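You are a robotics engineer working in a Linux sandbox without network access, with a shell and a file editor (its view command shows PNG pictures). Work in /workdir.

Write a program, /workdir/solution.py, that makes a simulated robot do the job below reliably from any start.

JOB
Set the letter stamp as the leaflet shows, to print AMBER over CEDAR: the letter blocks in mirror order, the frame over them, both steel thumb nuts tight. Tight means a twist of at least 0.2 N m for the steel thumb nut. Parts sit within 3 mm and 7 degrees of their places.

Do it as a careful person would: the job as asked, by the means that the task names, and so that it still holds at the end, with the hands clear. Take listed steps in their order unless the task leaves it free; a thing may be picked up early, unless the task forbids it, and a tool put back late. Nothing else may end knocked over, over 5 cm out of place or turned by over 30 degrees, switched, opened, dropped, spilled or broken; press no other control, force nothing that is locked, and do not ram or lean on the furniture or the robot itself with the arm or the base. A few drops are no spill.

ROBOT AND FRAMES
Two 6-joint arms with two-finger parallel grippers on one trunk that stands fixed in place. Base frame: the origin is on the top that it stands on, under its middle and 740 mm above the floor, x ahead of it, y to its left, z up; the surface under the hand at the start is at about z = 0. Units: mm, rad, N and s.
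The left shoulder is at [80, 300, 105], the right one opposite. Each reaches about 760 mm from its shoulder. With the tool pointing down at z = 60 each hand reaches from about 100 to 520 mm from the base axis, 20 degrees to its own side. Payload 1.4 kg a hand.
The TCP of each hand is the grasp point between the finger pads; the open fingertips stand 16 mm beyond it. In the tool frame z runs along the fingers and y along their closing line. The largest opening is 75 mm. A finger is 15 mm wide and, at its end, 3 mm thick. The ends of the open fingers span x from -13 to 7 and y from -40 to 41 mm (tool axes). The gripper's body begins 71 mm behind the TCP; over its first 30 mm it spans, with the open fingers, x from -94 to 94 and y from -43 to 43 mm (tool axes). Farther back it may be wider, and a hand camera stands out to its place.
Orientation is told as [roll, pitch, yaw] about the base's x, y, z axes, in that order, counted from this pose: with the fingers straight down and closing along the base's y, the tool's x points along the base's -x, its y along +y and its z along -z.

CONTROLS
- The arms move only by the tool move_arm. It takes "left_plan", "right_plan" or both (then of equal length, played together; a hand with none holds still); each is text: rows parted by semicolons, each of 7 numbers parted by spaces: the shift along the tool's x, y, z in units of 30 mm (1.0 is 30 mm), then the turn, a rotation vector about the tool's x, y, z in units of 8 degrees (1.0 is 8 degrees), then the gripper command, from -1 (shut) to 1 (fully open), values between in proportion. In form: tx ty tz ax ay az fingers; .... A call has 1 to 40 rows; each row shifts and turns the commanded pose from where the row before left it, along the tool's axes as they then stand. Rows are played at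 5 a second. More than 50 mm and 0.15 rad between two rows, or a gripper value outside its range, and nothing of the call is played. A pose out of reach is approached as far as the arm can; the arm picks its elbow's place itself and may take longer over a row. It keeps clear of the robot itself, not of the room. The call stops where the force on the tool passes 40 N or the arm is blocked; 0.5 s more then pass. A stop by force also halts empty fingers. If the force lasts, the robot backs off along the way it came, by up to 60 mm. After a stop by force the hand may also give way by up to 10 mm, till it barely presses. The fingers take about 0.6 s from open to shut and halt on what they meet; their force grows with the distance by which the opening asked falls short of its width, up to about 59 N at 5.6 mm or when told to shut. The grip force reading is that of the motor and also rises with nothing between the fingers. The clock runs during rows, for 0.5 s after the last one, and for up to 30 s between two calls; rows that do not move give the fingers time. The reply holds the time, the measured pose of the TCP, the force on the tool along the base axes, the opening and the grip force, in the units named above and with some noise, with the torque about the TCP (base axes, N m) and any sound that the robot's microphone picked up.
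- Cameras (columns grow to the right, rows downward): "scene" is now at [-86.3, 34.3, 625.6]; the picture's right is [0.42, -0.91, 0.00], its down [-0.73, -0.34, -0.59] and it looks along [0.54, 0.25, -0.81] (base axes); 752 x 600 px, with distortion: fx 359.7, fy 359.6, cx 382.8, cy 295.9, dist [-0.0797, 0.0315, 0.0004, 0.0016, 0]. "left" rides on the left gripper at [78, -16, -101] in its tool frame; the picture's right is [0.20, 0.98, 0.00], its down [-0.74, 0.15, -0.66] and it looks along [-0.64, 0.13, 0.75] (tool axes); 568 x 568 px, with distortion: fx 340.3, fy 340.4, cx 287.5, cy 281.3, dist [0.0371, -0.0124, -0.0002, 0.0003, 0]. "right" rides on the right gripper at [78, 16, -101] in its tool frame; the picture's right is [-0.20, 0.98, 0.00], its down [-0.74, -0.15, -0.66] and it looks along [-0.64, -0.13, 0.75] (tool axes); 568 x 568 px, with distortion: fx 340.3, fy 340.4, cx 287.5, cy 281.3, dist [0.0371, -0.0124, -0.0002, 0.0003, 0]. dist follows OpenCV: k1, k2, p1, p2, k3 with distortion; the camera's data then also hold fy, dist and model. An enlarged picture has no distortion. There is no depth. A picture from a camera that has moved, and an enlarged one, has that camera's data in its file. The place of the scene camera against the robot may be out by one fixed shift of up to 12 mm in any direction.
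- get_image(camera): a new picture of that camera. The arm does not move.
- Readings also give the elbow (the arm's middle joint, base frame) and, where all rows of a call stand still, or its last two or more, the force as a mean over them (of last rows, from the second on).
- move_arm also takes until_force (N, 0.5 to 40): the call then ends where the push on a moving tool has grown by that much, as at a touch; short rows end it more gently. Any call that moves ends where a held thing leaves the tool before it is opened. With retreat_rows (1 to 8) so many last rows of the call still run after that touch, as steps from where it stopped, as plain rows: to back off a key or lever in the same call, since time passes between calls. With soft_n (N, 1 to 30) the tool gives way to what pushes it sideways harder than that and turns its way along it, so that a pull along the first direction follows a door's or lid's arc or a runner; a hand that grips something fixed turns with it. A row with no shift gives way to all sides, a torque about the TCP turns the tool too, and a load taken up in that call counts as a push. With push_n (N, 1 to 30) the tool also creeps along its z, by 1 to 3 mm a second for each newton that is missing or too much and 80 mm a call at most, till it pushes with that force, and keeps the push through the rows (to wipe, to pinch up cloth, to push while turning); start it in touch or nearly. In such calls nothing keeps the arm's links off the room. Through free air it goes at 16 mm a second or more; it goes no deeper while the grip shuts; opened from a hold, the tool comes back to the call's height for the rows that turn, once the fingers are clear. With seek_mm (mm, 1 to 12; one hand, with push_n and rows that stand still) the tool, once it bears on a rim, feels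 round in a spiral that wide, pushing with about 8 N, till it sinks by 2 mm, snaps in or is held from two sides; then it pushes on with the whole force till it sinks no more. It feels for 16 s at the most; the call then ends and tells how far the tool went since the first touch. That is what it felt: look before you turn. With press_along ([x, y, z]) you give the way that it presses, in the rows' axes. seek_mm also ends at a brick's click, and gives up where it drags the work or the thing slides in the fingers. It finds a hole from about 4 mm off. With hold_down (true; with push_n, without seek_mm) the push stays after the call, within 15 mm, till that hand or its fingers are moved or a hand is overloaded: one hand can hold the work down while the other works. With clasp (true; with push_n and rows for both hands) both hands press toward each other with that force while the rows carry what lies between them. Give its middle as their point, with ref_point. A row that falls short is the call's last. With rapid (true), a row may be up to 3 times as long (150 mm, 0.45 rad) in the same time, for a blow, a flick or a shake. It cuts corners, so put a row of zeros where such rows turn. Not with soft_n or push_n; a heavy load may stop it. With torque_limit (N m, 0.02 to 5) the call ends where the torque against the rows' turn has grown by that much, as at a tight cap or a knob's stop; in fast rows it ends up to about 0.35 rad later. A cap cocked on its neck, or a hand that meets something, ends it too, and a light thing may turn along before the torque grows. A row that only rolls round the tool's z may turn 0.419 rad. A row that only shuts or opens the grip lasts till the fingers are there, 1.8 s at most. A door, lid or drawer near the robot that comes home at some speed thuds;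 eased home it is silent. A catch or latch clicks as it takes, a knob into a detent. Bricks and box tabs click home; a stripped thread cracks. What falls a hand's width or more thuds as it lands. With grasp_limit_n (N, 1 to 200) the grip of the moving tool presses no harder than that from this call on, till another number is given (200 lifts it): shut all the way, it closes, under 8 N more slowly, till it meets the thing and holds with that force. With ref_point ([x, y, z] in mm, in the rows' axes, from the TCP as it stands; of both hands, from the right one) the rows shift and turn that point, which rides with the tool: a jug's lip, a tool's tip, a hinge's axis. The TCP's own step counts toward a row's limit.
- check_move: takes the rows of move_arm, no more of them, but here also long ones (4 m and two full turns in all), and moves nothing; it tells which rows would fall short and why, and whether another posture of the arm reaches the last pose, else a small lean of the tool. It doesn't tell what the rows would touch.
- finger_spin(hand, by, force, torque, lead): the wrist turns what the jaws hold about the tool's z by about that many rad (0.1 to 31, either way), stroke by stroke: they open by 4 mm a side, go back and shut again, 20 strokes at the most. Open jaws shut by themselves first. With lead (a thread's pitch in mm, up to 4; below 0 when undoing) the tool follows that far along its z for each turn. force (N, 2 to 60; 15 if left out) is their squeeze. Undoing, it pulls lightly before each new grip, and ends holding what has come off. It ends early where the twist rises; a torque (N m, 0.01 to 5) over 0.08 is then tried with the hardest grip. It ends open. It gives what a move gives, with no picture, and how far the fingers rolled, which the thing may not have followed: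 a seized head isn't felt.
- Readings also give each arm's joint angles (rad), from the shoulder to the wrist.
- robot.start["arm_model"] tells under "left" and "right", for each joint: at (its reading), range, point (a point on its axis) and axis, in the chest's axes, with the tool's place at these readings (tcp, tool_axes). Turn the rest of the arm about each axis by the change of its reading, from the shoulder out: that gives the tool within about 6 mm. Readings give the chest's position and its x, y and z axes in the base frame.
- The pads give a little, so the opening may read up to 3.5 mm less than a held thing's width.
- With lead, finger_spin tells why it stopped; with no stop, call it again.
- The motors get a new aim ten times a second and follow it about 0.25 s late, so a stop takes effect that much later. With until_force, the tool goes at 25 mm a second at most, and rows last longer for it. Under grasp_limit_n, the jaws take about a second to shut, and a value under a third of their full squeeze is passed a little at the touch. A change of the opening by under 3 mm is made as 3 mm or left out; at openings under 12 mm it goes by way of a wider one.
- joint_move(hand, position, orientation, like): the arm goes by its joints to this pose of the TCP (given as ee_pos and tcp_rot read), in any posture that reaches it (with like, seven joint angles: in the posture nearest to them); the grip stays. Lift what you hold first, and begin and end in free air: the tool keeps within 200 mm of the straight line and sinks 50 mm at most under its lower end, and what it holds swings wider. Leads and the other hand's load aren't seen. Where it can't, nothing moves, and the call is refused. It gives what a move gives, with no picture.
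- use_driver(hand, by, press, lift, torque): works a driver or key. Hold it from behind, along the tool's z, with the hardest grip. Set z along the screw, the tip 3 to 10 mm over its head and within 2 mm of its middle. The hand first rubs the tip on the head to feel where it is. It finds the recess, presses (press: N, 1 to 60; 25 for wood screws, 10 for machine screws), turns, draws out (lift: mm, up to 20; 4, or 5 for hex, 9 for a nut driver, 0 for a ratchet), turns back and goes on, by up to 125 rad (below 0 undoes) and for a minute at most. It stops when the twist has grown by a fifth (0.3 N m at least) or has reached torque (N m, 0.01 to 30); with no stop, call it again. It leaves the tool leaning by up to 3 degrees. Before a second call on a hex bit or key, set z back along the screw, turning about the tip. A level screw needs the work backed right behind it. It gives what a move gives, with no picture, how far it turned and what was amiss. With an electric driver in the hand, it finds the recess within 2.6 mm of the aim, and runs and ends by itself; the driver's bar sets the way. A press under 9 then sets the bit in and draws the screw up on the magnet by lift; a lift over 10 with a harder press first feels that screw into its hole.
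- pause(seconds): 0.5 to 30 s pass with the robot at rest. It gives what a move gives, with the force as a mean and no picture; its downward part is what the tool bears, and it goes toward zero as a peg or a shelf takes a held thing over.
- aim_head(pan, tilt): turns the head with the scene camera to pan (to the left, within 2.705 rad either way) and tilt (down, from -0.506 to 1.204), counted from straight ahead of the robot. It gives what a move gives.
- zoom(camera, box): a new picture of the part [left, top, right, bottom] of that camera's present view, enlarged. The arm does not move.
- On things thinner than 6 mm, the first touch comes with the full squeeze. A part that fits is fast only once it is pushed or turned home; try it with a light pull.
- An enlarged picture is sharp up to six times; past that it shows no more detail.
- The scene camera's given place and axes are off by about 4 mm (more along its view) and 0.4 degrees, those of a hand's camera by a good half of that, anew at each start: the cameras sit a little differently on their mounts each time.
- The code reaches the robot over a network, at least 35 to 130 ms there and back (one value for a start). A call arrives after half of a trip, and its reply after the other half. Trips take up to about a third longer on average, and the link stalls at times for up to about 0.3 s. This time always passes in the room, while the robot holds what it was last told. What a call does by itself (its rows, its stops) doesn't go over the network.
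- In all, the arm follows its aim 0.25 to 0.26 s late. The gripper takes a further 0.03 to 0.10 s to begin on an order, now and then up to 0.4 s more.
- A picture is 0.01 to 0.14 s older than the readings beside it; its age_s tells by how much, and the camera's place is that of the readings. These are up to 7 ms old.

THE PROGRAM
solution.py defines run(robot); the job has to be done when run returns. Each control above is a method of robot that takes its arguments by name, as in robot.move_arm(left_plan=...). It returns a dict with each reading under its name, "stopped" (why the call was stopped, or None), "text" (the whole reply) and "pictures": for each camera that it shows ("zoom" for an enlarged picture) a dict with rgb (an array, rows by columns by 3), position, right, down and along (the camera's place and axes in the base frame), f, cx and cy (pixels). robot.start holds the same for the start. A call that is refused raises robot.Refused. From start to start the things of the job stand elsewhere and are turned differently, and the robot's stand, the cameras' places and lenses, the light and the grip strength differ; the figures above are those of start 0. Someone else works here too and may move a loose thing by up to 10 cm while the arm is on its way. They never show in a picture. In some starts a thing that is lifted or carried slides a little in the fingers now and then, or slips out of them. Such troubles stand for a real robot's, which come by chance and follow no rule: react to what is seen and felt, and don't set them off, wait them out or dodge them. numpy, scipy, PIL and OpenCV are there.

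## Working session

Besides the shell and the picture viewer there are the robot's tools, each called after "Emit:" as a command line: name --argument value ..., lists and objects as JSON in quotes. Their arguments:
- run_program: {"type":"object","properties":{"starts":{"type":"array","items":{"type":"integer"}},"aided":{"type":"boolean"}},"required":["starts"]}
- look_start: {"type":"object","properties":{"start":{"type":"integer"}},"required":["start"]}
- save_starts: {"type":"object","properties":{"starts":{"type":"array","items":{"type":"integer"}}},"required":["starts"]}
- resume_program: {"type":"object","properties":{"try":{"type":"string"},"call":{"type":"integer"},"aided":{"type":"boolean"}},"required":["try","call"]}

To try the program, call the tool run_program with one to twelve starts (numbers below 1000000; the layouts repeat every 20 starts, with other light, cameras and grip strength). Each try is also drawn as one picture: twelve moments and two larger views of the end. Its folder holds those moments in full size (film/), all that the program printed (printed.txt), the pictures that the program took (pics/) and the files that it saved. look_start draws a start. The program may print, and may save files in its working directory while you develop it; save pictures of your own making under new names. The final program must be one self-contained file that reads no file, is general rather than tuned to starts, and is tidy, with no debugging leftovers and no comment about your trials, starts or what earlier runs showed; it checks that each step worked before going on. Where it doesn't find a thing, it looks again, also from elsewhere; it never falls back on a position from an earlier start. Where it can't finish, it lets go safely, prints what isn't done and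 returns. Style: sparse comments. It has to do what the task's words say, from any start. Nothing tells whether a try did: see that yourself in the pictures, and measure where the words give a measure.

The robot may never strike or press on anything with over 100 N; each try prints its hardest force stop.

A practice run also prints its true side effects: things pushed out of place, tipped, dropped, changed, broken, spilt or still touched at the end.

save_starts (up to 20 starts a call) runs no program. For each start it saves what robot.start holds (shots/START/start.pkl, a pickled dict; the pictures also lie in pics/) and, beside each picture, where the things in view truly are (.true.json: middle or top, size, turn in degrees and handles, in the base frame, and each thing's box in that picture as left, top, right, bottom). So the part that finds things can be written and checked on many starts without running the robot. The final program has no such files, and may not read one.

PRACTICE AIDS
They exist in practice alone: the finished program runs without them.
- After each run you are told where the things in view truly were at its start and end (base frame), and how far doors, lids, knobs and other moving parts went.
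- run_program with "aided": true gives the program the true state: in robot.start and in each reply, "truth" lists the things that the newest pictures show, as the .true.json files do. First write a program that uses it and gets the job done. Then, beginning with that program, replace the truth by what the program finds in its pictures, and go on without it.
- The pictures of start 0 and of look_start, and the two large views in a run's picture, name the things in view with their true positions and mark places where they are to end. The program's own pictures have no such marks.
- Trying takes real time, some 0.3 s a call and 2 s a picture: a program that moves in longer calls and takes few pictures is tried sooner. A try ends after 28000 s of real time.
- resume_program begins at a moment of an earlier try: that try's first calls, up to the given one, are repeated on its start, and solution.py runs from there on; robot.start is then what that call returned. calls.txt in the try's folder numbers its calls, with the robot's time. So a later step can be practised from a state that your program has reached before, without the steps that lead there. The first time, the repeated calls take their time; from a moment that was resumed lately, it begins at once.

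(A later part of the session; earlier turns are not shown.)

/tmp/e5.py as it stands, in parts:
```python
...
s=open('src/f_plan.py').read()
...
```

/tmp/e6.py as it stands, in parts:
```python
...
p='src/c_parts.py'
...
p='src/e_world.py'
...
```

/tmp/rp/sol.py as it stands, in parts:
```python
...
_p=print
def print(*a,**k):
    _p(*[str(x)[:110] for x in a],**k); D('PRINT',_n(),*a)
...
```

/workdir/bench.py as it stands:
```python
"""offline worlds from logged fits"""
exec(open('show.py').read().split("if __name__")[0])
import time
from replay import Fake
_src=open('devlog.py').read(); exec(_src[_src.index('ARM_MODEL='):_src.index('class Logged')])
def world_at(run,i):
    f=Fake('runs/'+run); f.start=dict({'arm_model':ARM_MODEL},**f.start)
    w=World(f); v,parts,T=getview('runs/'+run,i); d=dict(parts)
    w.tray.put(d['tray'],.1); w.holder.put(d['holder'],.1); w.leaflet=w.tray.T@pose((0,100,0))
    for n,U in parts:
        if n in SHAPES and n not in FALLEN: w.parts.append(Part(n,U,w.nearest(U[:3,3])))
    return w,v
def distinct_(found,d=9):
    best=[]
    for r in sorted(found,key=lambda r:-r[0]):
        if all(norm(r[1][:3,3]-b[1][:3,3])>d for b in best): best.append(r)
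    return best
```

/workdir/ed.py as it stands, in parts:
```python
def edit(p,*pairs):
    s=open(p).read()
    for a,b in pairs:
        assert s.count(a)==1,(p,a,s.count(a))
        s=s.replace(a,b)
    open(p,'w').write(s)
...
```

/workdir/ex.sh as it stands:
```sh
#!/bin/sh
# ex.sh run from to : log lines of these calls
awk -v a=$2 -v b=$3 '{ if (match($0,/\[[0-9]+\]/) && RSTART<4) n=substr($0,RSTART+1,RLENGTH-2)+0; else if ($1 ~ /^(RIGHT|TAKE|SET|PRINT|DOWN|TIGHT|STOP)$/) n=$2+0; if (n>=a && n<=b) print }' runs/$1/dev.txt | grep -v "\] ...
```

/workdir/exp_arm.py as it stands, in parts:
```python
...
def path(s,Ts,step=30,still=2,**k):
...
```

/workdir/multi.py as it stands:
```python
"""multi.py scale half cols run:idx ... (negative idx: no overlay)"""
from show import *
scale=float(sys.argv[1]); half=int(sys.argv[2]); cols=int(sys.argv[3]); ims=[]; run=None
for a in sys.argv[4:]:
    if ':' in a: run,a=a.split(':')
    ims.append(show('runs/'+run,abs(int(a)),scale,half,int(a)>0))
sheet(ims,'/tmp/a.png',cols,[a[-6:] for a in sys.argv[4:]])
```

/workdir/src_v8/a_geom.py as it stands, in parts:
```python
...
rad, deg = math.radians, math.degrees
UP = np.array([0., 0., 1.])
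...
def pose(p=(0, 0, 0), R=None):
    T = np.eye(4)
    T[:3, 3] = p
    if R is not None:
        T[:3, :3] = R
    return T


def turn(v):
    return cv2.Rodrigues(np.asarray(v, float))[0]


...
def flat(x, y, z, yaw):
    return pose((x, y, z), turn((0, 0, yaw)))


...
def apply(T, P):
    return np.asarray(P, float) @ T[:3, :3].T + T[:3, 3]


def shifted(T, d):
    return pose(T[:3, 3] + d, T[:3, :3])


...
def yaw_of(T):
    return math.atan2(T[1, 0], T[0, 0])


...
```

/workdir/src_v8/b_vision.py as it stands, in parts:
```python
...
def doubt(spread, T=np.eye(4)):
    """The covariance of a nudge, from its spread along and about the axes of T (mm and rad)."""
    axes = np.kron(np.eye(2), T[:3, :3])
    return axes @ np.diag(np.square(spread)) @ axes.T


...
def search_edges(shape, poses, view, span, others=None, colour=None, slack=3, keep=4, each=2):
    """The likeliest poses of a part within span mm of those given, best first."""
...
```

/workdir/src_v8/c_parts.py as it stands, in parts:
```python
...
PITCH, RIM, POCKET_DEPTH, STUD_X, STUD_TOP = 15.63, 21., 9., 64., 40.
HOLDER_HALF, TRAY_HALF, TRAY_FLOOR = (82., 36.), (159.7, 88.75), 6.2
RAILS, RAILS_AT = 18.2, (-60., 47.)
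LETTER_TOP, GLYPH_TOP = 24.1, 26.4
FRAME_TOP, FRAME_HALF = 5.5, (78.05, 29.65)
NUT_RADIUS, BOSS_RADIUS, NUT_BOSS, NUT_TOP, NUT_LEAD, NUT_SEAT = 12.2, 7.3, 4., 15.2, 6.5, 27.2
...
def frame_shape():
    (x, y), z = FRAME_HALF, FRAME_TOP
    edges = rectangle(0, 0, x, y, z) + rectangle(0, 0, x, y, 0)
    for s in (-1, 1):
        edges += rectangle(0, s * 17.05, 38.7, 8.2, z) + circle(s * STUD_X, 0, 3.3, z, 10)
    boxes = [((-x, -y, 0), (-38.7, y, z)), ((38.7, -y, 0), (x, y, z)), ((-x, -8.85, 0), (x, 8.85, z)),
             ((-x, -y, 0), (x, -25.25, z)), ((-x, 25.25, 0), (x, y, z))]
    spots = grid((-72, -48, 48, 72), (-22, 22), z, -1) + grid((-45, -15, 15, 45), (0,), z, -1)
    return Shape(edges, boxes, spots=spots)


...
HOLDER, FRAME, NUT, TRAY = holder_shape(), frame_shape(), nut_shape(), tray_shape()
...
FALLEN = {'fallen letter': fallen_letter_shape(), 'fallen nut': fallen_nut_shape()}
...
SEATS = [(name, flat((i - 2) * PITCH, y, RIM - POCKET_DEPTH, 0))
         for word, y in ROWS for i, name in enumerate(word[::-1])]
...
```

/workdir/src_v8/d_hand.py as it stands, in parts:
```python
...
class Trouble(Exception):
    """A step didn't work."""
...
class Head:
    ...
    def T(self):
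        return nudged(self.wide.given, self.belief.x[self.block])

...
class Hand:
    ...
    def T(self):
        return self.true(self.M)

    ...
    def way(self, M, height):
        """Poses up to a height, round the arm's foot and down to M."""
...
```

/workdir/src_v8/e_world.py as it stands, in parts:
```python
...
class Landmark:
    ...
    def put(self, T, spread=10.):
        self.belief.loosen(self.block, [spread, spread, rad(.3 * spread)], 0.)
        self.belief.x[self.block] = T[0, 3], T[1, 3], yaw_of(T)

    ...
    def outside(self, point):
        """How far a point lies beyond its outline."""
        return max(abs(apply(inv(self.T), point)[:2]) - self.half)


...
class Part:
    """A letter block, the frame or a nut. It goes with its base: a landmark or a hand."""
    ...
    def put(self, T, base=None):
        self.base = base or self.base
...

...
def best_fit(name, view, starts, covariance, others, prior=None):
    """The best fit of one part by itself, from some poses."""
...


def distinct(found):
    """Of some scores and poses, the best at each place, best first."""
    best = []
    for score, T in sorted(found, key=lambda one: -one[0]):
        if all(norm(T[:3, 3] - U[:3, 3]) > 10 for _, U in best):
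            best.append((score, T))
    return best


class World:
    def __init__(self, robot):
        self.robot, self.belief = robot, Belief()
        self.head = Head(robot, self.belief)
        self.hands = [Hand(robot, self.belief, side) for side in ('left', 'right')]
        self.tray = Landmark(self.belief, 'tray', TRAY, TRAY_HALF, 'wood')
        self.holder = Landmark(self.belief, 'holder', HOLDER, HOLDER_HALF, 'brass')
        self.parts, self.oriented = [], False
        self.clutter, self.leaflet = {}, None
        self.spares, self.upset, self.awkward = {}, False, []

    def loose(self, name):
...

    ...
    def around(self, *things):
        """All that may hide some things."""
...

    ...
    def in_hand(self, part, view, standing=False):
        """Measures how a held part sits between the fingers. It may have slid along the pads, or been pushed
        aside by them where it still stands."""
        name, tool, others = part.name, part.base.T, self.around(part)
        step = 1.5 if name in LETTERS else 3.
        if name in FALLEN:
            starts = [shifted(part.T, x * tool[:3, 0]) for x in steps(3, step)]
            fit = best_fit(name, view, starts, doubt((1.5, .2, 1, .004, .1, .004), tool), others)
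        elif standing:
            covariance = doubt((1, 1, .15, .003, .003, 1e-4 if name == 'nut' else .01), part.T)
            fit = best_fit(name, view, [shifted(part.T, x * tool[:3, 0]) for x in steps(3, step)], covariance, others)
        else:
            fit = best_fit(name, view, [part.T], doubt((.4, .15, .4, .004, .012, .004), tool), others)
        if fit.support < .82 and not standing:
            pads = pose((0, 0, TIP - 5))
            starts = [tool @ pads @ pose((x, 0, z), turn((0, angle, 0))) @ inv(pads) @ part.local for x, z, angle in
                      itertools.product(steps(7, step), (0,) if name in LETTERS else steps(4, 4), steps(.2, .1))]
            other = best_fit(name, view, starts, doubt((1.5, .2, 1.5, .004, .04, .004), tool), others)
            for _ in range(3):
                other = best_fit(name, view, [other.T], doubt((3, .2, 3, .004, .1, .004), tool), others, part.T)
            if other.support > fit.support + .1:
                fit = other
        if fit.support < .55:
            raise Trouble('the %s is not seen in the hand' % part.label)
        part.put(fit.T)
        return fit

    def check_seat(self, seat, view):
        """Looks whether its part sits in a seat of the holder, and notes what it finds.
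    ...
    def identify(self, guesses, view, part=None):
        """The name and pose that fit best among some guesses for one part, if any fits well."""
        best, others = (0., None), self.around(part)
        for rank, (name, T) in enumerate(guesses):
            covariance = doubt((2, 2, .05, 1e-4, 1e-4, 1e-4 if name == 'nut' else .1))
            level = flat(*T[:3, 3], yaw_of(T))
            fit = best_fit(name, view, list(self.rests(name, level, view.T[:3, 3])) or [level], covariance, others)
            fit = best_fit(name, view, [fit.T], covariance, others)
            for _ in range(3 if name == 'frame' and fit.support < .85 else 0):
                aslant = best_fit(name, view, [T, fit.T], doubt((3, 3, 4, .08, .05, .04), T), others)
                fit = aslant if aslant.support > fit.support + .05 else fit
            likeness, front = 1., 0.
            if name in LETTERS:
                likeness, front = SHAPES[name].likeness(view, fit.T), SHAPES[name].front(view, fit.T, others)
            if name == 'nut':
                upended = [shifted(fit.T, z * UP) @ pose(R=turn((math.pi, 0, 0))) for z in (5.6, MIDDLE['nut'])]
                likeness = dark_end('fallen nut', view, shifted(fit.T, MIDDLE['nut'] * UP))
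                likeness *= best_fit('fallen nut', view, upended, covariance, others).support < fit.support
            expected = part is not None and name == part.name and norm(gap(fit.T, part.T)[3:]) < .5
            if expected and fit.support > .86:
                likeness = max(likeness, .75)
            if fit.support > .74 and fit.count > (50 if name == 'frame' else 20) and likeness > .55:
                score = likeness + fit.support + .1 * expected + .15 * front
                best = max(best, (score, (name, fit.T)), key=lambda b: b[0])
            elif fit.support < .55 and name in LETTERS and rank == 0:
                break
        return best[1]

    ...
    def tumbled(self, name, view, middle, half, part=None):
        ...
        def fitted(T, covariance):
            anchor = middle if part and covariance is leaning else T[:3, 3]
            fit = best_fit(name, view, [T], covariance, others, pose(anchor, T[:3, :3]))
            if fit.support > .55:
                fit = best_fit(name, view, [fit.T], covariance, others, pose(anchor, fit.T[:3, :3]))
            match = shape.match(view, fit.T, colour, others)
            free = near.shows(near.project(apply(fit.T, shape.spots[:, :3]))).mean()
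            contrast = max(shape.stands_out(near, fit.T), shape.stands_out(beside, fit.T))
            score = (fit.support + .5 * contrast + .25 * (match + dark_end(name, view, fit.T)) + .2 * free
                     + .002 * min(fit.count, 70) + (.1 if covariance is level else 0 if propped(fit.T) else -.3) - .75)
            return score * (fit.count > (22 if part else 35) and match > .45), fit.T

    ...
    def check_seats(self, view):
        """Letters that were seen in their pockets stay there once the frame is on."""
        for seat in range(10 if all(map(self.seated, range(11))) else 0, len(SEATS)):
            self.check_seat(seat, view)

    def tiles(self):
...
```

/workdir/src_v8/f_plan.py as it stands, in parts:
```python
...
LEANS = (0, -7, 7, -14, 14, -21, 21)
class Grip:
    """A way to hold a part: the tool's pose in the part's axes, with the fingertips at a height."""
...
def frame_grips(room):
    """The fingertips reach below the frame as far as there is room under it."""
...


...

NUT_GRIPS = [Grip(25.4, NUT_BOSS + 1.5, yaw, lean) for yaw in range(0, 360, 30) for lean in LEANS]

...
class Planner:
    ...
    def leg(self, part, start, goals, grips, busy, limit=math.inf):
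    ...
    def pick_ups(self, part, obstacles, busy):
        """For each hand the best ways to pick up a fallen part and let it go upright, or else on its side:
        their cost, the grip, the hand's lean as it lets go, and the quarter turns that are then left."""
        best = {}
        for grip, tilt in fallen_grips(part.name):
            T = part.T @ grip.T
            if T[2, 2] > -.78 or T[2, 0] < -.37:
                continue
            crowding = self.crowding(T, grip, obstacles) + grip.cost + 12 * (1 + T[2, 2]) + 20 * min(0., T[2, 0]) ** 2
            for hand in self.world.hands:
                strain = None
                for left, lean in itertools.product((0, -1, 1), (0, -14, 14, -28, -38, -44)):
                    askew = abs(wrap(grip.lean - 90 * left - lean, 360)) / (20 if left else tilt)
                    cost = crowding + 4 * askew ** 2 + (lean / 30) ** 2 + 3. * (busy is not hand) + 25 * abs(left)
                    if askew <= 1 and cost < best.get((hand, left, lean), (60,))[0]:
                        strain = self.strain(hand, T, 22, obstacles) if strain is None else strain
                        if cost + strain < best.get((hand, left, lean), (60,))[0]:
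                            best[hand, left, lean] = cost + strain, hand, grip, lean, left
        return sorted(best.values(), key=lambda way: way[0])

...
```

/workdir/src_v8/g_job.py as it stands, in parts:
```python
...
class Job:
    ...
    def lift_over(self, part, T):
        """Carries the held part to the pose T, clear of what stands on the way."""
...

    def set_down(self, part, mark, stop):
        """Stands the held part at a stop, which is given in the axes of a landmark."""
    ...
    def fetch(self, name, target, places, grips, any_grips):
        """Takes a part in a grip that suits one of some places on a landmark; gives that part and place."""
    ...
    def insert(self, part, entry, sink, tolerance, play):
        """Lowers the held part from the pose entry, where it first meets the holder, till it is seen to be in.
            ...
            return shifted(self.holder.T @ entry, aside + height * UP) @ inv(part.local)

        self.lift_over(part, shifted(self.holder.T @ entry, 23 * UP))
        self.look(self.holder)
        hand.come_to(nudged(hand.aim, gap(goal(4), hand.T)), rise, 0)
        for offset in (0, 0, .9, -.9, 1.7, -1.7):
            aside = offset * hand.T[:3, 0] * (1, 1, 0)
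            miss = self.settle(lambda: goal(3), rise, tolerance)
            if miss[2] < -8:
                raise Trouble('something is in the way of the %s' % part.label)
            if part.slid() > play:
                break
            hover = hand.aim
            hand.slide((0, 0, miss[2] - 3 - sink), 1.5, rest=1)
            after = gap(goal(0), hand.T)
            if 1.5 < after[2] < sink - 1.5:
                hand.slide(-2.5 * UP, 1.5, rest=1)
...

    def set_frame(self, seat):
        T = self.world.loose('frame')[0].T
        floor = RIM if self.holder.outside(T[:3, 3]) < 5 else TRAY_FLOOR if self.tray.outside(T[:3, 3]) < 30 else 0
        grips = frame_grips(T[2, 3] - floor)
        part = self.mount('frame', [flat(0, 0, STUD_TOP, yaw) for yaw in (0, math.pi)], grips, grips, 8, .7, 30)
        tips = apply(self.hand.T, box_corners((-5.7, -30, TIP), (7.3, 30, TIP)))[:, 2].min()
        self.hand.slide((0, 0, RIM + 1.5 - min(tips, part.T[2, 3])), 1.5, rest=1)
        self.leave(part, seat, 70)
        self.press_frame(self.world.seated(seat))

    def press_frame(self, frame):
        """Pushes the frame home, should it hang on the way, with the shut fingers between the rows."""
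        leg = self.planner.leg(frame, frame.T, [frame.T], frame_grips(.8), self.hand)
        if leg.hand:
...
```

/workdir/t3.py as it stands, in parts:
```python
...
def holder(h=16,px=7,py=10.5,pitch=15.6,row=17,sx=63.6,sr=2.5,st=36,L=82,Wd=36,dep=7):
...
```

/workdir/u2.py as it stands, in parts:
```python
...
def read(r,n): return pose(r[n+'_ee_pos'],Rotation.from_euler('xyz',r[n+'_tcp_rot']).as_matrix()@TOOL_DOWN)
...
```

View /tmp/a.png

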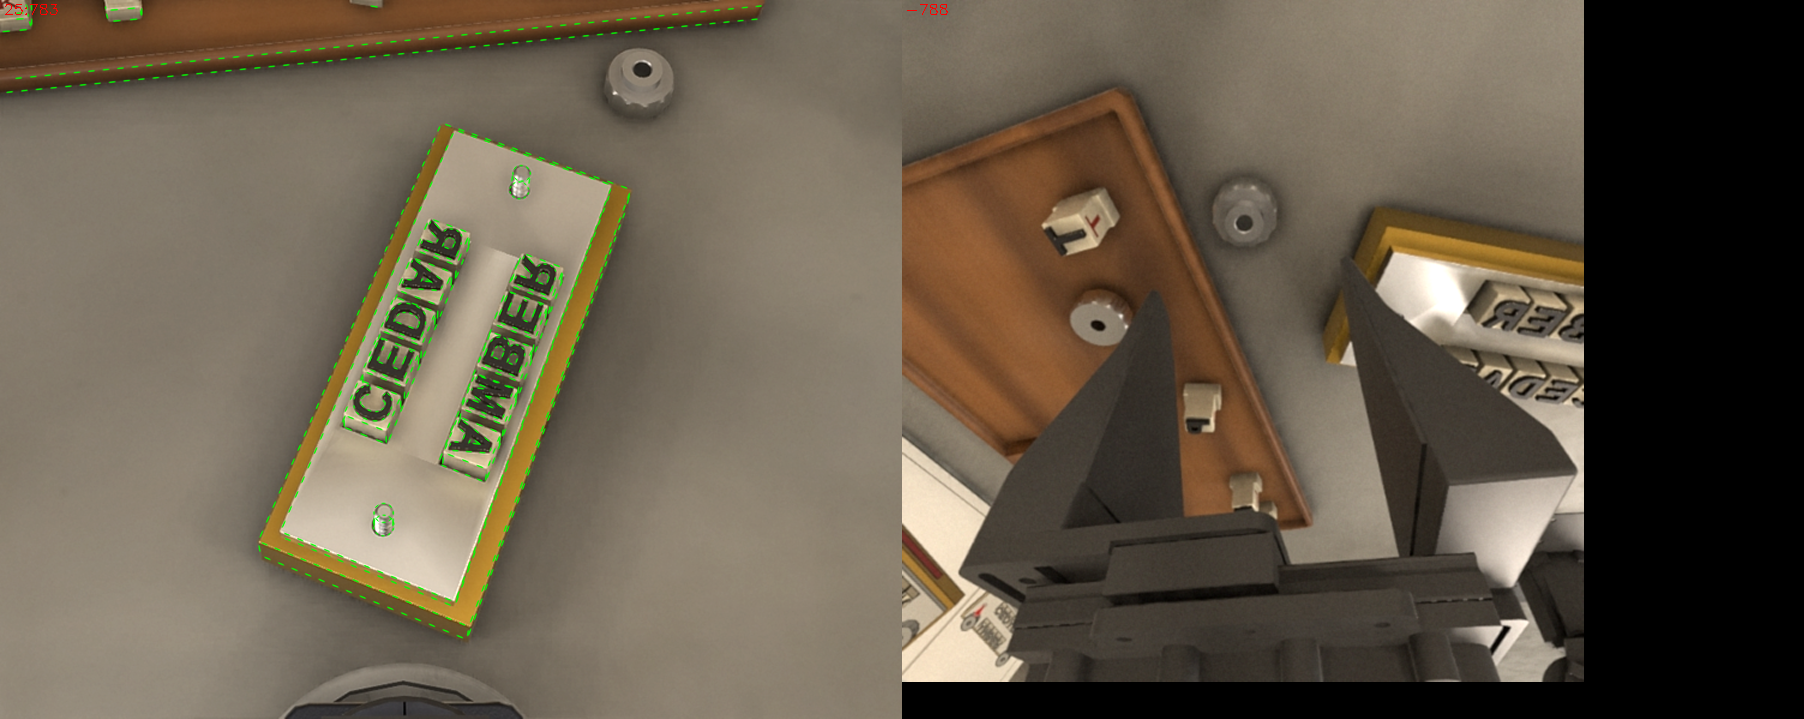

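```bash
cd /workdir && grep -n "DROP" runs/041_start36/dev.txt runs/041_start28/dev.txt runs/041_start20/dev.txt| cut -c1-100; ./ex.sh 041_start36 337 372 150 | grep -v "seat " | head -30;  ./ex.sh 041_start28 833 850 150 | grep -v "seat " | head -20
```

```text
runs/041_start36/dev.txt:242:DROP 224 A [236.47  33.55  24.29]
runs/041_start36/dev.txt:298:DROP 279 R [280.21   3.36  51.2 ]
runs/041_start36/dev.txt:366:DROP 337 frame [278.06  14.13  66.5 ]
runs/041_start28/dev.txt:56:DROP 67 E [249.78 134.81  55.68]
runs/041_start28/dev.txt:161:DROP 191 B [267.19 183.2   56.61]
runs/041_start28/dev.txt:442:DROP 502 E [330.94  44.34  55.03]
runs/041_start28/dev.txt:791:DROP 833 frame [266.74 194.48  61.2 ]
runs/041_start20/dev.txt:39:DROP 43 M [276.69  94.42  43.99]
runs/041_start20/dev.txt:142:DROP 166 B [276.28 109.85  51.4 ]
PRINT 337 Looking again: the left hand stopped: forced drop
 [345] sight head tray [-0.92, -1.21, -0.4 , 0.04, -0.19, 0.06]), 0.87, 205) 0.2
 [346] sight head holder [-1.62, -1.17, 0.11, 0.11, 0.07, 0.08]), 0.84, 549) 1.3
 [347] gather REBMARADECLKP {'frame': 1, 'nut': 2, 'letter': 1}
 [348] gather REBMARADECLKPTnn {'frame': 1}
 [349] gather REBMARADECLKPTnnf {}
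 survey R(270.3,44.8,12.0,-94) E(269.1,29.2,12.0,-94) B(267.9,13.6,12.0,-94) M(266.7,-2.0,12.0,-94) A(265.5,-17.5,12.0,-94) R(236.4,47.4,12.0,-94) A(2
TRUTH 350 [('frame', [309.0, 16.0, 21.0], -94.0, 11)]
 [352] sight right holder [1.69, 1. , 0.41, 0.06, -0.05, 0.05]), 0.97, 332) 0.1
TAKE 352 frame right lean 4
 [354] sight right holder [-0.31, 0.19, 0.06, 0.04, -0. , 0.03]), 0.92, 201) 0.1
 [354] find frame [-0.16 0.04 -0.11 -0.3 -0.45 -0.09] 0.3
 [354] settled [0.27 -1.45 -1.51 -0.46 -0.26 0.36]
PRINT 355 Looking again: something is in the way to the frame
 [363] sight head tray [2.33, 1.7 , 0.52, -0.04, -0.24, -0.08]), 0.86, 212) 0.2
 [364] sight head holder [1.17, 2. , -0.23, 0.07, 0.16, 0.04]), 0.82, 540) 1.4
 [365] gather REBMARADECPLK {'frame': 1, 'nut': 2, 'letter': 1}
 [366] gather REBMARADECPLKTnn {'frame': 1}
 [367] gather REBMARADECPLKTnnf {}
 survey R(272.2,47.0,12.0,-94) E(271.0,31.4,12.0,-94) B(269.8,15.8,12.0,-94) M(268.6,0.3,12.0,-94) A(267.4,-15.3,12.0,-94) R(238.2,49.6,12.0,-94) A(23
TRUTH 368 [('frame', [309.0, 16.0, 21.0], -94.0, 11)]
 [370] sight right holder [-0.38, -1.88, 0.31, -0.18, 0.23, 0.15]), 0.98, 336) 0.2
TAKE 370 frame right lean 8
 [372] sight right holder [-0.84, -0.22, -0.59, 0.08, -0.15, -0.02]), 0.91, 190) 0.1
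 [372] find frame [0.29 0.25 -0.78 -0.13 -0.56 -0.02] 0.3
 [372] settled [0.35 -1.13 -2.84 -0.05 -0.81 0.36]
PRINT 833 Looking again: the left hand stopped: forced drop
 [841] sight head tray [-0.12, 0.07, 0.2 , 0. , -0.54, -0.02]), 0.94, 200) 0.2
 [842] sight head holder [-2.15, 0.51, -0.47, -0.13, 0.21, 0.01]), 0.79, 536) 1.4
 [843] gather REBMAADECfLKP {'letter': 2, 'nut': 2}
 [844] gather REBMAADECfLKPTnn {'letter': 1}
 [845] gather REBMAADECfLKPTnnL {'letter': 1}
 [846] gather REBMAADECfLKPTnnL {'letter': 1}
 [847] gather REBMAADECfLKPTnnL {'letter': 1}
 [848] gather REBMAADECfLKPTnnL {'letter': 1}
 [849] gather REBMAADECfLKPTnnL {'letter': 1}
 [850] gather REBMAADECfLKPTnnL {'letter': 1}
```

```bash
cd /workdir && ./py multi.py 0.9 0 3 041_start36:349 354 041_start28:843 -842; grep "survey" runs/041_start28/dev.txt | tail -3 | grep -o "frame([^)]*)"; grep "TRUTH" runs/041_start28/dev.txt | tail -2;  grep "survey" runs/041_start36/dev.txt | tail -4 | grep -o "frame([^)]*)"
```

```text
frame(278.9,180.6,21.1,19)
frame(297.6,186.0,17.5,19)
frame(278.5,180.1,21.4,19)
TRUTH 1174 [('frame', [297.0, 180.0, 27.0], 19.0, 13)]
TRUTH 1234 [('frame', [297.0, 180.0, 27.0], 19.0, 13)]
frame(305.7,16.1,18.2,86)
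frame(305.4,14.9,18.0,86)
frame(306.8,17.8,18.5,86)
frame(305.9,15.9,18.3,86)
```

View /tmp/a.png

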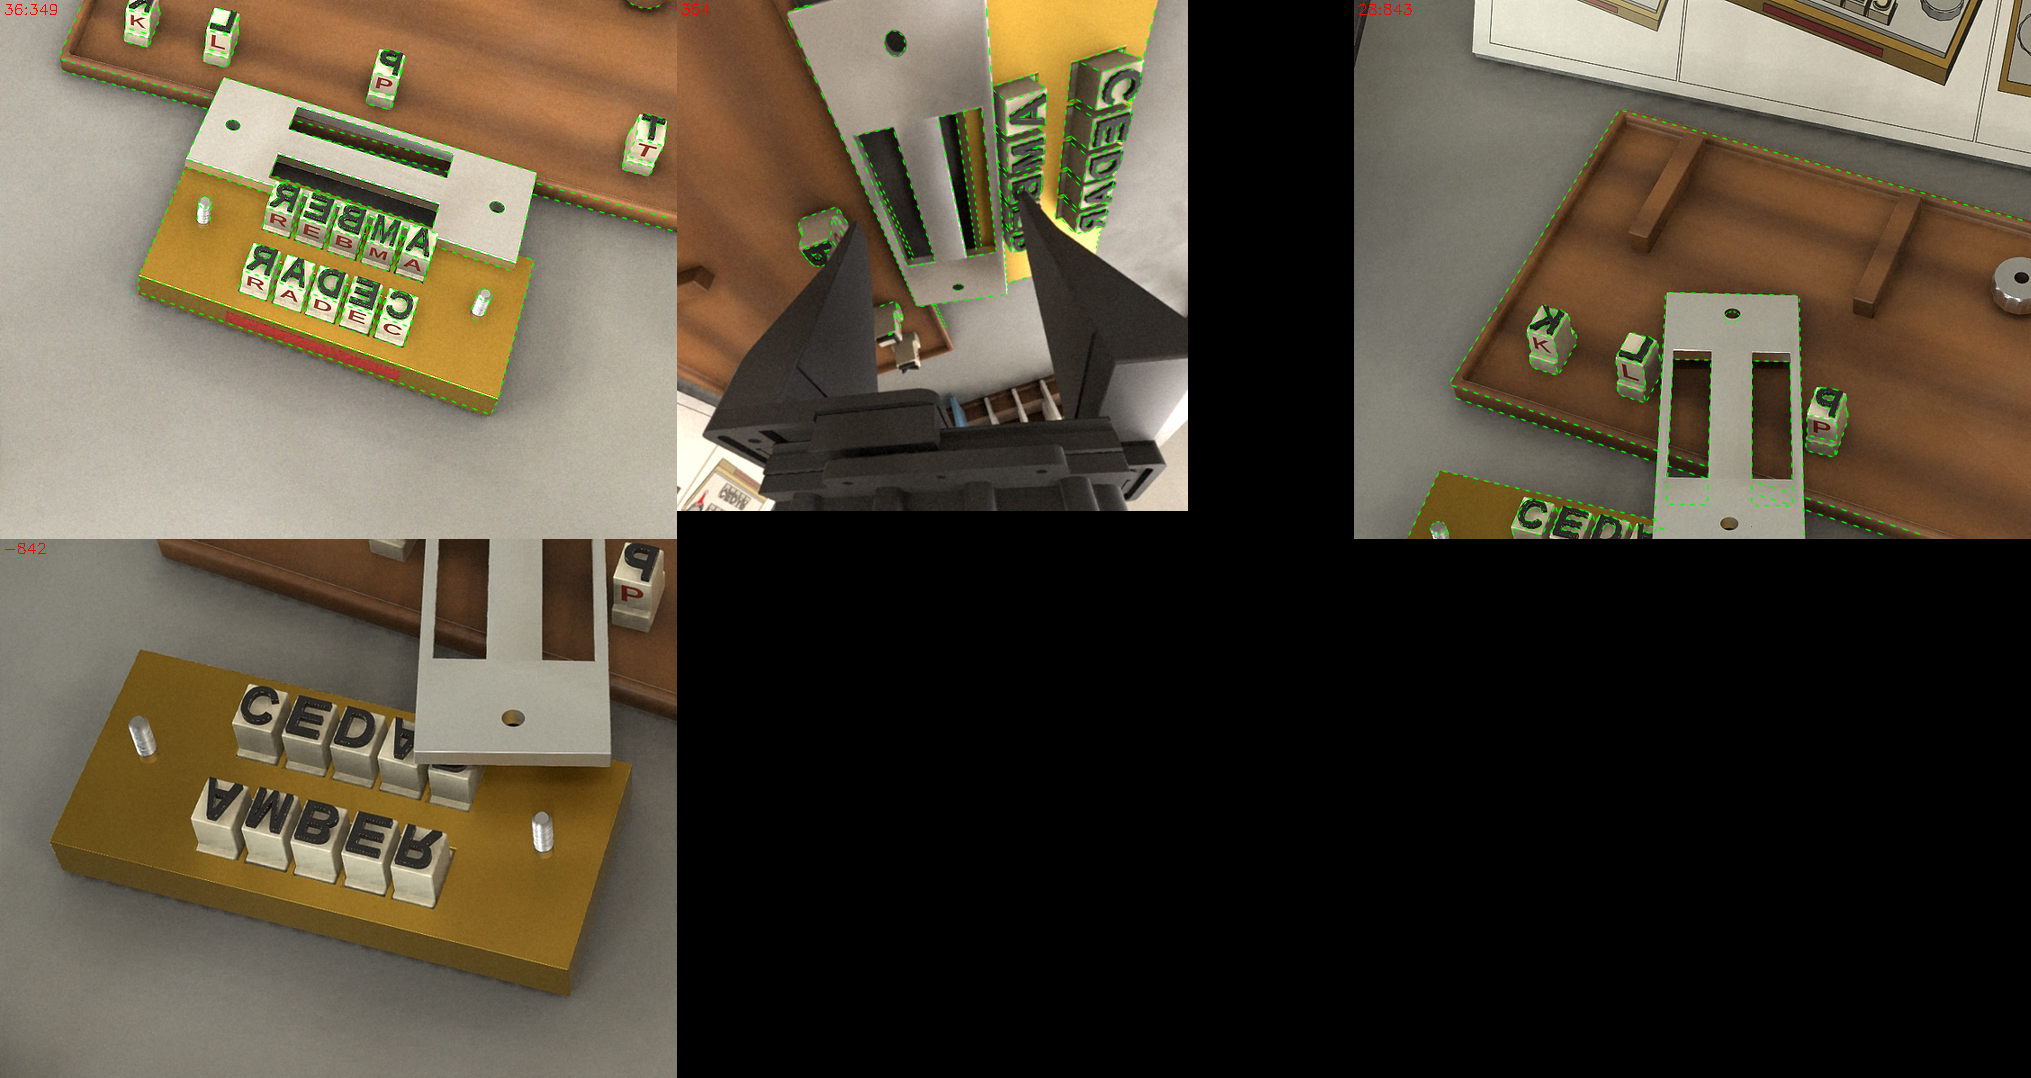

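```bash
cd /workdir && cat ed.py && cat > /tmp/q2.py <<'EOF'
import sys; sys.path.insert(0,'/workdir')
exec(open('bench.py').read())
import dev
np.set_printoptions(precision=1,suppress=True)
for run,idx in (('041_start28',843),('041_start36',349)):
    w,v=world_at(run,idx)
    fr=w.loose('frame')[0]; w.parts.remove(fr); T=fr.T
    others=w.around()
    f0=best_fit('frame',v,[T],doubt((.1,.1,.05,1e-4,1e-4,.001)),others); print(run,'found',T[:3,3],f0.support,f0.count)
    t=time.time()
    starts=[T]+[T@pose((x,0,0),turn((0,a*x/78,0)))@pose((-x,0,0)) for x in (-78,78) for a in (.1,.2,.3)]
    for U in starts:
        f=best_fit('frame',v,[U],doubt((3,3,4,.08,.05,.04),U),others); s=[round(f.support,2)]
        for _ in range(3):
            f=best_fit('frame',v,[f.T],doubt((3,3,4,.08,.05,.04),U),others); s.append(round(f.support,2))
        print(s,f.count,apply(f.T,(0,0,2.75)),round(deg(math.acos(f.T[2,2]))),round(deg(yaw_of(f.T))))
    print(time.time()-t)
EOF
./py /tmp/q2.py; sed -n '/^def fit_edges/,/^def /p' src/b_vision.py
```

```text
def edit(p,*pairs):
    s=open(p).read()
    for a,b in pairs:
        assert s.count(a)==1,(p,a,s.count(a))
        s=s.replace(a,b)
    open(p,'w').write(s)
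def between(p,a,b):
    s=open(p).read(); i=s.index(a); return s[i:s.index(b,i)]
041_start28 found [277.6 180.4  21.1] 0.8372585773029164 235
[0.84, 0.84, 0.84, 0.84] 235 [277.3 180.1  24.9] 6 19
[0.69, 0.77, 0.84, 0.92] 238 [284.7 182.6  24.5] 11 19
[0.58, 0.66, 0.72, 0.77] 251 [290.5 184.6  24.2] 5 19
[0.56, 0.57, 0.57, 0.58] 322 [285.3 182.5  38.2] 17 19
[1.0, 1.0, 1.0, 1.0] 234 [286.2 183.2  23.9] 12 19
[0.92, 1.0, 1.0, 1.0] 234 [286.2 183.2  23.9] 12 19
[0.54, 0.64, 0.67, 0.67] 264 [297.7 187.2  20.8] 19 20
1.221552848815918
041_start36 found [305.1  15.   17.8] 1.0 331
[1.0, 1.0, 1.0, 1.0] 331 [305.6  15.   20.7] 11 86
[0.54, 0.57, 1.0, 1.0] 331 [305.6  15.   20.6] 11 86
[0.53, 0.53, 0.53, 0.53] 370 [311.4  12.2  28.9] 16 85
[0.45, 0.46, 0.5, 0.51] 383 [305.9  11.1  42.7] 20 85
[0.53, 0.64, 1.0, 1.0] 331 [305.6  15.   20.7] 11 86
[0.52, 0.52, 0.51, 0.52] 389 [308.5  16.1  34.4] 16 89
[0.43, 0.44, 0.44, 0.47] 398 [302.3  17.2  51.8] 19 89
1.671048879623413
def fit_edges(shape, T, views, covariance, reach, others=None, prior=None, spacing=12):
    """Moves a part from the pose T till its edges lie on those in the pictures, searching reach mm wide."""
    prior = T if prior is None else prior
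    stiffness = np.linalg.inv(covariance)
    support, count, H = 0., 0, np.zeros((6, 6))
    for width in (reach, reach * .55, reach * .3, reach * .15, 0):
        rows, places, weights, widths = [], [], [], []
        for view in views:
            P, half = shape.marks(view, T, others, spacing)
            if len(P) < 3:
                continue
            W = apply(T, P)
            pixels = max(3., min(60., width * view.f[0] / np.median(view.local(W)[:, 2])))
            offsets, strength, slope = edge_profiles(view, W, half @ T[:3, :3].T, math.ceil(pixels) + 1)
            place, weight = edge_peaks(offsets, strength)
            rows.append(np.c_[slope, np.cross(W - T[:3, 3], slope)])
            places.append(place)
            weights.append(weight)
            widths.append(np.full(len(P), pixels))
        if not rows:
            return Fit(T, 0., 0, H)
        J, place, weight, widths = (np.concatenate(a) for a in (rows, places, weights, widths))
        start, d = gap(T, prior), np.zeros(6)
        for scale in (.55, .5, .45, .4, .35, .3, .3, .3):
            sigma = widths * scale
            miss = place - (J @ d)[:, None]
            vote = weight * np.exp(-.5 * (miss / sigma[:, None]) ** 2)
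            total = vote.sum(1)
            trust = total / (total + .15) / sigma ** 2 / 4
            H = (J * trust[:, None]).T @ J
            pull = J.T @ (trust * (vote * miss).sum(1) / (total + 1e-9))
            d += np.linalg.solve(H + stiffness, pull - stiffness @ (start + d))
        T = nudged(T, d)
        support, count = float(np.minimum(vote.max(1) * 2, 1).mean()), len(J)
    return Fit(T, support, count, H)


def edge_maps(view, slack):
```

```bash
cd /workdir && cat > /tmp/q3.py <<'EOF'
import glob,re,numpy as np
z=[]
for f in glob.glob('runs/04[01]_*/dev.txt')+glob.glob('runs/03[5-9]_*/dev.txt'):
    L=open(f).read().split('\n')
    for a,b in zip(L,L[1:]):
        if 'settled' in a and b.startswith('   try'):
            v=[float(x) for x in re.findall(r'-?\d+\.\d*',a.split('settled')[1])]; z.append((v[2],f[5:16]))
z.sort(); print(len(z),z[:8],z[-4:])
EOF
./py /tmp/q3.py
cat > /tmp/e1.py <<'EOF'
import sys; sys.path.insert(0,'/workdir')
from ed import *
edit('src/e_world.py',
("""        self.parts, self.oriented = [], False
""","""        self.parts, self.oriented, self.lettered = [], False, False
"""),
('''        """Letters that were seen in their pockets stay there once the frame is on."""
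        for seat in range(10 if all(map(self.seated, range(11))) else 0, len(SEATS)):
            self.check_seat(seat, view)
''','''        """Once all the letters have been seen in their pockets, the frame may hide them."""
        for seat in range(10 * self.lettered, len(SEATS)):
            self.check_seat(seat, view)
        self.lettered = all(map(self.seated, range(10)))
'''),
("""        if fit.support < .55:
            raise Trouble('the %s is not seen in the hand' % part.label)
        part.put(fit.T)
        return fit
""","""        if fit.support > .55:
            part.put(fit.T)
        elif name not in FALLEN:
            raise Trouble('the %s is not seen in the hand' % part.label)
        return fit
"""),
("""            for _ in range(3 if name == 'frame' and fit.support < .85 else 0):
                aslant = best_fit(name, view, [T, fit.T], doubt((3, 3, 4, .08, .05, .04), T), others)
                fit = aslant if aslant.support > fit.support + .05 else fit
""","""            if name == 'frame' and fit.support < .85:
                aslant = frame_aslant(view, T, fit.T, others)
                fit = aslant if aslant.support > fit.support + .05 else fit
"""),
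('''def distinct(found):''','''def frame_aslant(view, guess, level, others):
    """The best fit of a frame that leans on something: from a guess, or from a level pose with one end raised."""
    starts = [level @ pose((x, 0, 0), turn((0, math.copysign(slope, x), 0))) @ pose((-x, 0, 0))
              for x in (-FRAME_HALF[0], FRAME_HALF[0]) for slope in (.1, .2)]
    starts += [level, guess] + search_edges(FRAME, [guess], view, 12, others, keep=1)
    for _ in range(4):
        fit = best_fit('frame', view, starts, doubt((3, 3, 4, .08, .05, .04), guess), others)
        starts = [fit.T]
    return fit


def distinct(found):'''))
edit('src/f_plan.py',
('''NUT_GRIPS = [''','''BAR_GRIPS = [Grip(2 * FRAME_BAR, .8 + 6.5 * abs(math.sin(rad(lean))), yaw, lean) for yaw in (0, 180) for lean in LEANS]
NUT_GRIPS = ['''),
('''        """For each hand the best ways to pick up a fallen part and let it go upright, or else on its side:
        their cost,''','''        """For each hand the best ways to pick up a fallen part and let it go upright, on its side or on its head:
        their cost,'''),
("""        best = {}
        for grip, tilt in fallen_grips""","""        best = collections.defaultdict(lambda: (80,))
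        for grip, tilt in fallen_grips"""),
("itertools.product((0, -1, 1), (0, -14","itertools.product((0, -1, 1, 2), (0, -14"),
("cost < best.get((hand, left, lean), (60,))[0]:","cost < best[hand, left, lean][0]:"),
("cost + strain < best.get((hand, left, lean), (60,))[0]:","cost + strain < best[hand, left, lean][0]:"),
("        return sorted(best.values(), key=lambda way: way[0])","        return sorted((way for way in best.values() if way[1:]), key=lambda way: way[0])"))
edit('src/c_parts.py',
("FRAME_TOP, FRAME_HALF = 5.5, (78.05, 29.65)","FRAME_TOP, FRAME_HALF, FRAME_BAR = 5.5, (78.05, 29.65), 8.85"),
("((-x, -8.85, 0), (x, 8.85, z)),\n","((-x, -FRAME_BAR, 0), (x, FRAME_BAR, z)),\n"))
edit('src/g_job.py',
('''    def set_frame(self, seat):
        T = self.world.loose('frame')[0].T
        floor = RIM if self.holder.outside(T[:3, 3]) < 5 else TRAY_FLOOR if self.tray.outside(T[:3, 3]) < 30 else 0
        grips = frame_grips(T[2, 3] - floor)
        part''','''    def set_frame(self, seat):
        """A frame that has fallen where the fingers have no room beside it goes back onto its rails by its bar."""
        part = self.world.loose('frame')[0]
        at = part.T[:3, 3]
        floor = RIM if self.holder.outside(at) < 5 else TRAY_FLOOR if self.tray.outside(at) < 30 else 0
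        grips = frame_grips(at[2] - floor)
        if self.world.upset and self.planner.leg(part, part.T, [part.T], grips, None).cost > 10:
            rails = [flat(*RAILS_AT, RAILS, yaw) for yaw in (0, math.pi)]
            part, stop = self.fetch('frame', self.tray, rails, BAR_GRIPS, ())
            self.lift_over(part, shifted(self.tray.T @ stop, 25 * UP))
            self.set_down(part, self.tray, stop)
            grips = frame_grips(RAILS - TRAY_FLOOR)
        part'''))
EOF
./py /tmp/e1.py && awk 'length>120' src/*.py; sed -n '/^def search_edges/,/^def /p' src/b_vision.py
```

```text
176 [(-3.06, '039_start39'), (-2.97, '040_start47'), (-2.86, '040_start45'), (-2.85, '040_start47'), (-2.65, '040_start44'), (-2.64, '040_start46'), (-2.59, '038_start35'), (-2.19, '038_start22')] [(1.48, '038_start35'), (1.82, '038_start35'), (1.83, '040_start43'), (7.28, '040_start47')]
def search_edges(shape, poses, view, span, others=None, colour=None, slack=3, keep=4, each=2):
    """The likeliest poses of a part within span mm of those given, best first."""
    maps, found = list(edge_maps(view, slack)), []
    if colour:
        maps.append(cv2.blur(view.colour(colour), (5, 5)) * view.free)
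    n = max(2, int(min(220, span * view.f[0] / max(50., view.local(poses[0][:3, 3])[2]))))
    maps = [cv2.copyMakeBorder(m, n, n, n, n, cv2.BORDER_CONSTANT, value=0) for m in maps]
    for U in poses:
        P, half = shape.marks(view, U, others, 9)
        if len(P) < 8:
            continue
        uv = view.project(apply(U, P))
        along = view.project(apply(U, P + half)) - uv
        kind = np.rint(np.arctan2(along[:, 0], -along[:, 1]) / (math.pi / 8)).astype(int) % 8
        terms = [(maps[k], p, 1 / len(P)) for p, k in zip(uv, kind)]
        if colour:
            spots, signs = shape.seen_spots(view, U, others)
            terms += [(maps[8], p, .4 * sign / len(signs)) for p, sign in zip(spots, signs)]
        score = np.zeros((2 * n + 1, 2 * n + 1), np.float32)
        for image, p, weight in terms:
            u, v = np.rint(p).astype(int)
            score = cv2.scaleAdd(image[v:v + 2 * n + 1, u:u + 2 * n + 1], weight, score)
        middle, eye = uv.mean(0), view.T[:3, 3]
        for _ in range(each):
            _, best, _, (u, v) = cv2.minMaxLoc(score)
            cv2.circle(score, (u, v), 4 * slack, -1e3, -1)
            a, b = (np.r_[(m - view.c) / view.f, 1] for m in (middle, middle + (u - n, v - n)))
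            R = turn(view.T[:3, :3] @ np.cross(a, b) / norm(a) / norm(b))
            found.append((best, pose(eye + R @ (U[:3, 3] - eye), R @ U[:3, :3])))
    return [T for _, T in sorted(found, key=lambda f: -f[0])[:keep]]
```

```bash
cd /workdir && cat > /tmp/e2.py <<'EOF'
import sys; sys.path.insert(0,'/workdir')
from ed import *
edit('src/g_job.py',
("""            self.lift_over(part, shifted(self.tray.T @ stop, 25 * UP))
""",""),
("if miss[2] < -8:","if miss[2] < -6:"))
EOF
./py /tmp/e2.py; cat > x10.py <<'EOF'

class _Enough(BaseException): pass
_cs=World.check_seats
def _cs2(self,view):
    if PRESEAT and self.oriented and not self.lettered:
        self.parts=[p for p in self.parts if p.seat is None]+[Part(SEATS[s][0], self.holder.T@SEATS[s][1], self.holder, s) for s in range(10)]; self.lettered=True
    _cs(self,view)
World.check_seats=_cs2
_sv=World.survey
def _sv2(self,*a):
    _sv(self,*a); self.upset=True
World.survey=_sv2
_lv=Job.leave; _left=[0]
def _lv2(self,*a):
    _lv(self,*a); _left[0]+=1
    if _left[0]>=ENOUGH: raise _Enough
Job.leave=_lv2
_run3=run
def run(robot):
    try: _run3(robot)
    except _Enough: _p('enough')
PRESEAT,ENOUGH=True,2
EOF
./build.sh x10.py
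```

```text
(no output)
```

Emit:
resume_program --try "041_start36" --call 341 --aided true

```text
start 36: the program ran to its end; ended at 852 s after 63 calls; force stops 0; side effects: none; picture: runs/042_start36/film.png
truly, at the start (base frame, mm): brass letter holder middle [255.0, 16.0, 21.0], turned -94.0 degrees; letter a middle [413.0, 141.0, 19.0], turned -91.0 degrees; letter a middle [413.0, 99.0, 19.0], turned -91.0 degrees; letter b middle [412.0, 57.0, 19.0], turned -91.0 degrees; letter c middle [411.0, 15.0, 19.0], turned -91.0 degrees; letter d middle [411.0, -27.0, 19.0], turned -91.0 degrees; letter e middle [410.0, -69.0, 19.0], turned -91.0 degrees; letter e middle [409.0, -111.0, 19.0], turned -91.0 degrees; letter m middle [368.0, 58.0, 19.0], turned -91.0 degrees; letter r middle [367.0, -26.0, 19.0], turned -91.0 degrees; letter r middle [366.0, -68.0, 19.0], turned -91.0 degrees; locking frame middle [470.0, 74.0, 21.0], turned -91.0 degrees; steel thumb nut middle [468.0, -44.0, 14.0], turned 89.0 degrees; steel thumb nut middle [467.0, -102.0, 14.0], turned 89.0 degrees; mould pipe middle [433.0, -225.0, 50.0], turned -90.0 degrees; mould pipe middle [343.0, -225.0, 50.0], turned -90.0 degrees
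truly, at the end (base frame, mm): brass letter holder middle [255.0, 16.0, 21.0], turned -94.0 degrees; letter a middle [239.0, 33.0, 25.0], turned -94.0 degrees; letter a middle [269.0, -16.0, 25.0], turned -94.0 degrees; letter b middle [272.0, 15.0, 25.0], turned -94.0 degrees; letter c middle [235.0, -13.0, 25.0], turned -94.0 degrees; letter d middle [238.0, 18.0, 25.0], turned -94.0 degrees; letter e middle [273.0, 31.0, 25.0], turned -95.0 degrees; letter e middle [237.0, 2.0, 25.0], turned -94.0 degrees; letter m middle [270.0, 0.0, 25.0], turned -94.0 degrees; letter r middle [274.0, 46.0, 25.0], turned -94.0 degrees; letter r middle [240.0, 49.0, 25.0], turned -95.0 degrees; locking frame middle [254.0, 16.0, 24.0], turned -94.0 degrees; steel thumb nut middle [467.0, -102.0, 14.0], turned 89.0 degrees; letter p middle [367.0, 15.0, 19.0], turned -91.0 degrees; letter l middle [368.0, 99.0, 19.0], turned -91.0 degrees; end cup middle [243.0, -310.0, 11.0], turned -90.0 degrees
calls 64 pics 28
enough
```

```bash
cd /workdir && ./ex.sh 042_start36 0 70 140 | grep "TAKE\|DOWN\|SET\|PRINT\|grip\|in_hand\|try\|STOP"
```

```text
TAKE 14 frame left lean 0
 [18] grip 16.8 True
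 [19] in_hand frame standing [-0.34 0.24 -0.2 -0.11 0.1 0.42] 0.99 173
DOWN 19 frame slid 0.0
 [22] in_hand frame [-0.05 -0.05 -0.18 -0.09 0.05 -0.12] 0.96 180
TAKE 27 frame left lean 0
 [33] grip 58.3 True
 [34] in_hand frame standing [1.16 0.13 0.23 -0.01 0.08 -0.15] 0.93 234
 [39] in_hand frame [-0.18 0.07 0.49 -0.04 0. 0.05] 0.89 231
 [41] in_hand frame [-0.26 0.14 0.63 -0.11 -0.15 0.1 ] 0.9 230
 [43] in_hand frame [-0.24 0.16 0.74 -0.2 -0.22 0.12] 0.9 232
 [45] in_hand frame [-0.28 0.14 0.68 -0.26 -0.2 0.1 ] 0.87 230
 [47] in_hand frame [-0.29 0.13 0.67 -0.33 -0.19 0.09] 0.89 230
 [49] in_hand frame [-0.24 0.12 0.71 -0.39 -0.3 0.16] 0.9 230
 [51] in_hand frame [-0.3 0.11 0.71 -0.44 -1.68 0.08] 0.86 232
 try 52 [-1.0, 0.7, -0.5]
 [53] in_hand frame [-0.37 0.05 0.87 -0.45 -4.29 0.02] 0.85 223
SET 57 frame
SET 63 frame
```

Emit:
resume_program --try "041_start28" --call 837 --aided true

```text
start 28: the program ran to its end; ended at 2306 s after 112 calls; force stops 1, the hardest at 41 N; side effects: none; picture: runs/043_start28/film.png
truly, at the start (base frame, mm): brass letter holder middle [207.0, 205.0, 21.0], turned 92.0 degrees; letter a middle [363.0, 269.0, 19.0], turned -93.0 degrees; letter a middle [360.0, 227.0, 19.0], turned -93.0 degrees; letter b middle [358.0, 186.0, 19.0], turned -93.0 degrees; letter c middle [356.0, 144.0, 19.0], turned -93.0 degrees; letter d middle [353.0, 102.0, 19.0], turned -93.0 degrees; letter e middle [351.0, 60.0, 19.0], turned -93.0 degrees; letter e middle [348.0, 18.0, 19.0], turned -93.0 degrees; letter m middle [314.0, 188.0, 19.0], turned -93.0 degrees; letter r middle [309.0, 104.0, 19.0], turned -93.0 degrees; letter r middle [307.0, 62.0, 19.0], turned -93.0 degrees; locking frame middle [417.0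, 200.0, 21.0], turned -93.0 degrees; steel thumb nut middle [410.0, 82.0, 14.0], turned 87.0 degrees; steel thumb nut middle [407.0, 24.0, 14.0], turned 87.0 degrees; letter k middle [319.0, 272.0, 19.0], turned -93.0 degrees; letter l middle [317.0, 230.0, 19.0], turned -93.0 degrees
truly, at the end (base frame, mm): brass letter holder middle [207.0, 205.0, 21.0], turned 92.0 degrees; letter a middle [225.0, 190.0, 25.0], turned 91.0 degrees; letter a middle [189.0, 236.0, 25.0], turned 92.0 degrees; letter b middle [191.0, 205.0, 25.0], turned 92.0 degrees; letter c middle [223.0, 237.0, 25.0], turned 92.0 degrees; letter d middle [224.0, 206.0, 25.0], turned 92.0 degrees; letter e middle [191.0, 189.0, 25.0], turned 92.0 degrees; letter e middle [224.0, 221.0, 25.0], turned 92.0 degrees; letter m middle [190.0, 220.0, 25.0], turned 92.0 degrees; letter r middle [192.0, 173.0, 25.0], turned 92.0 degrees; letter r middle [225.0, 174.0, 25.0], turned 92.0 degrees; locking frame middle [207.0, 205.0, 24.0], turned 92.0 degrees; steel thumb nut middle [411.0, 82.0, 14.0], turned 87.0 degrees; steel thumb nut middle [407.0, 25.0, 14.0], turned 87.0 degrees; letter l middle [317.0, 230.0, 19.0], turned -93.0 degrees; letter p middle [314.0, 144.0, 19.0], turned -89.0 degrees
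Looking again: the left hand stopped: stopped in row 10 (left hand): the force on the tool passed its limit at 41 N (the read
calls 113 pics 50
enough
```

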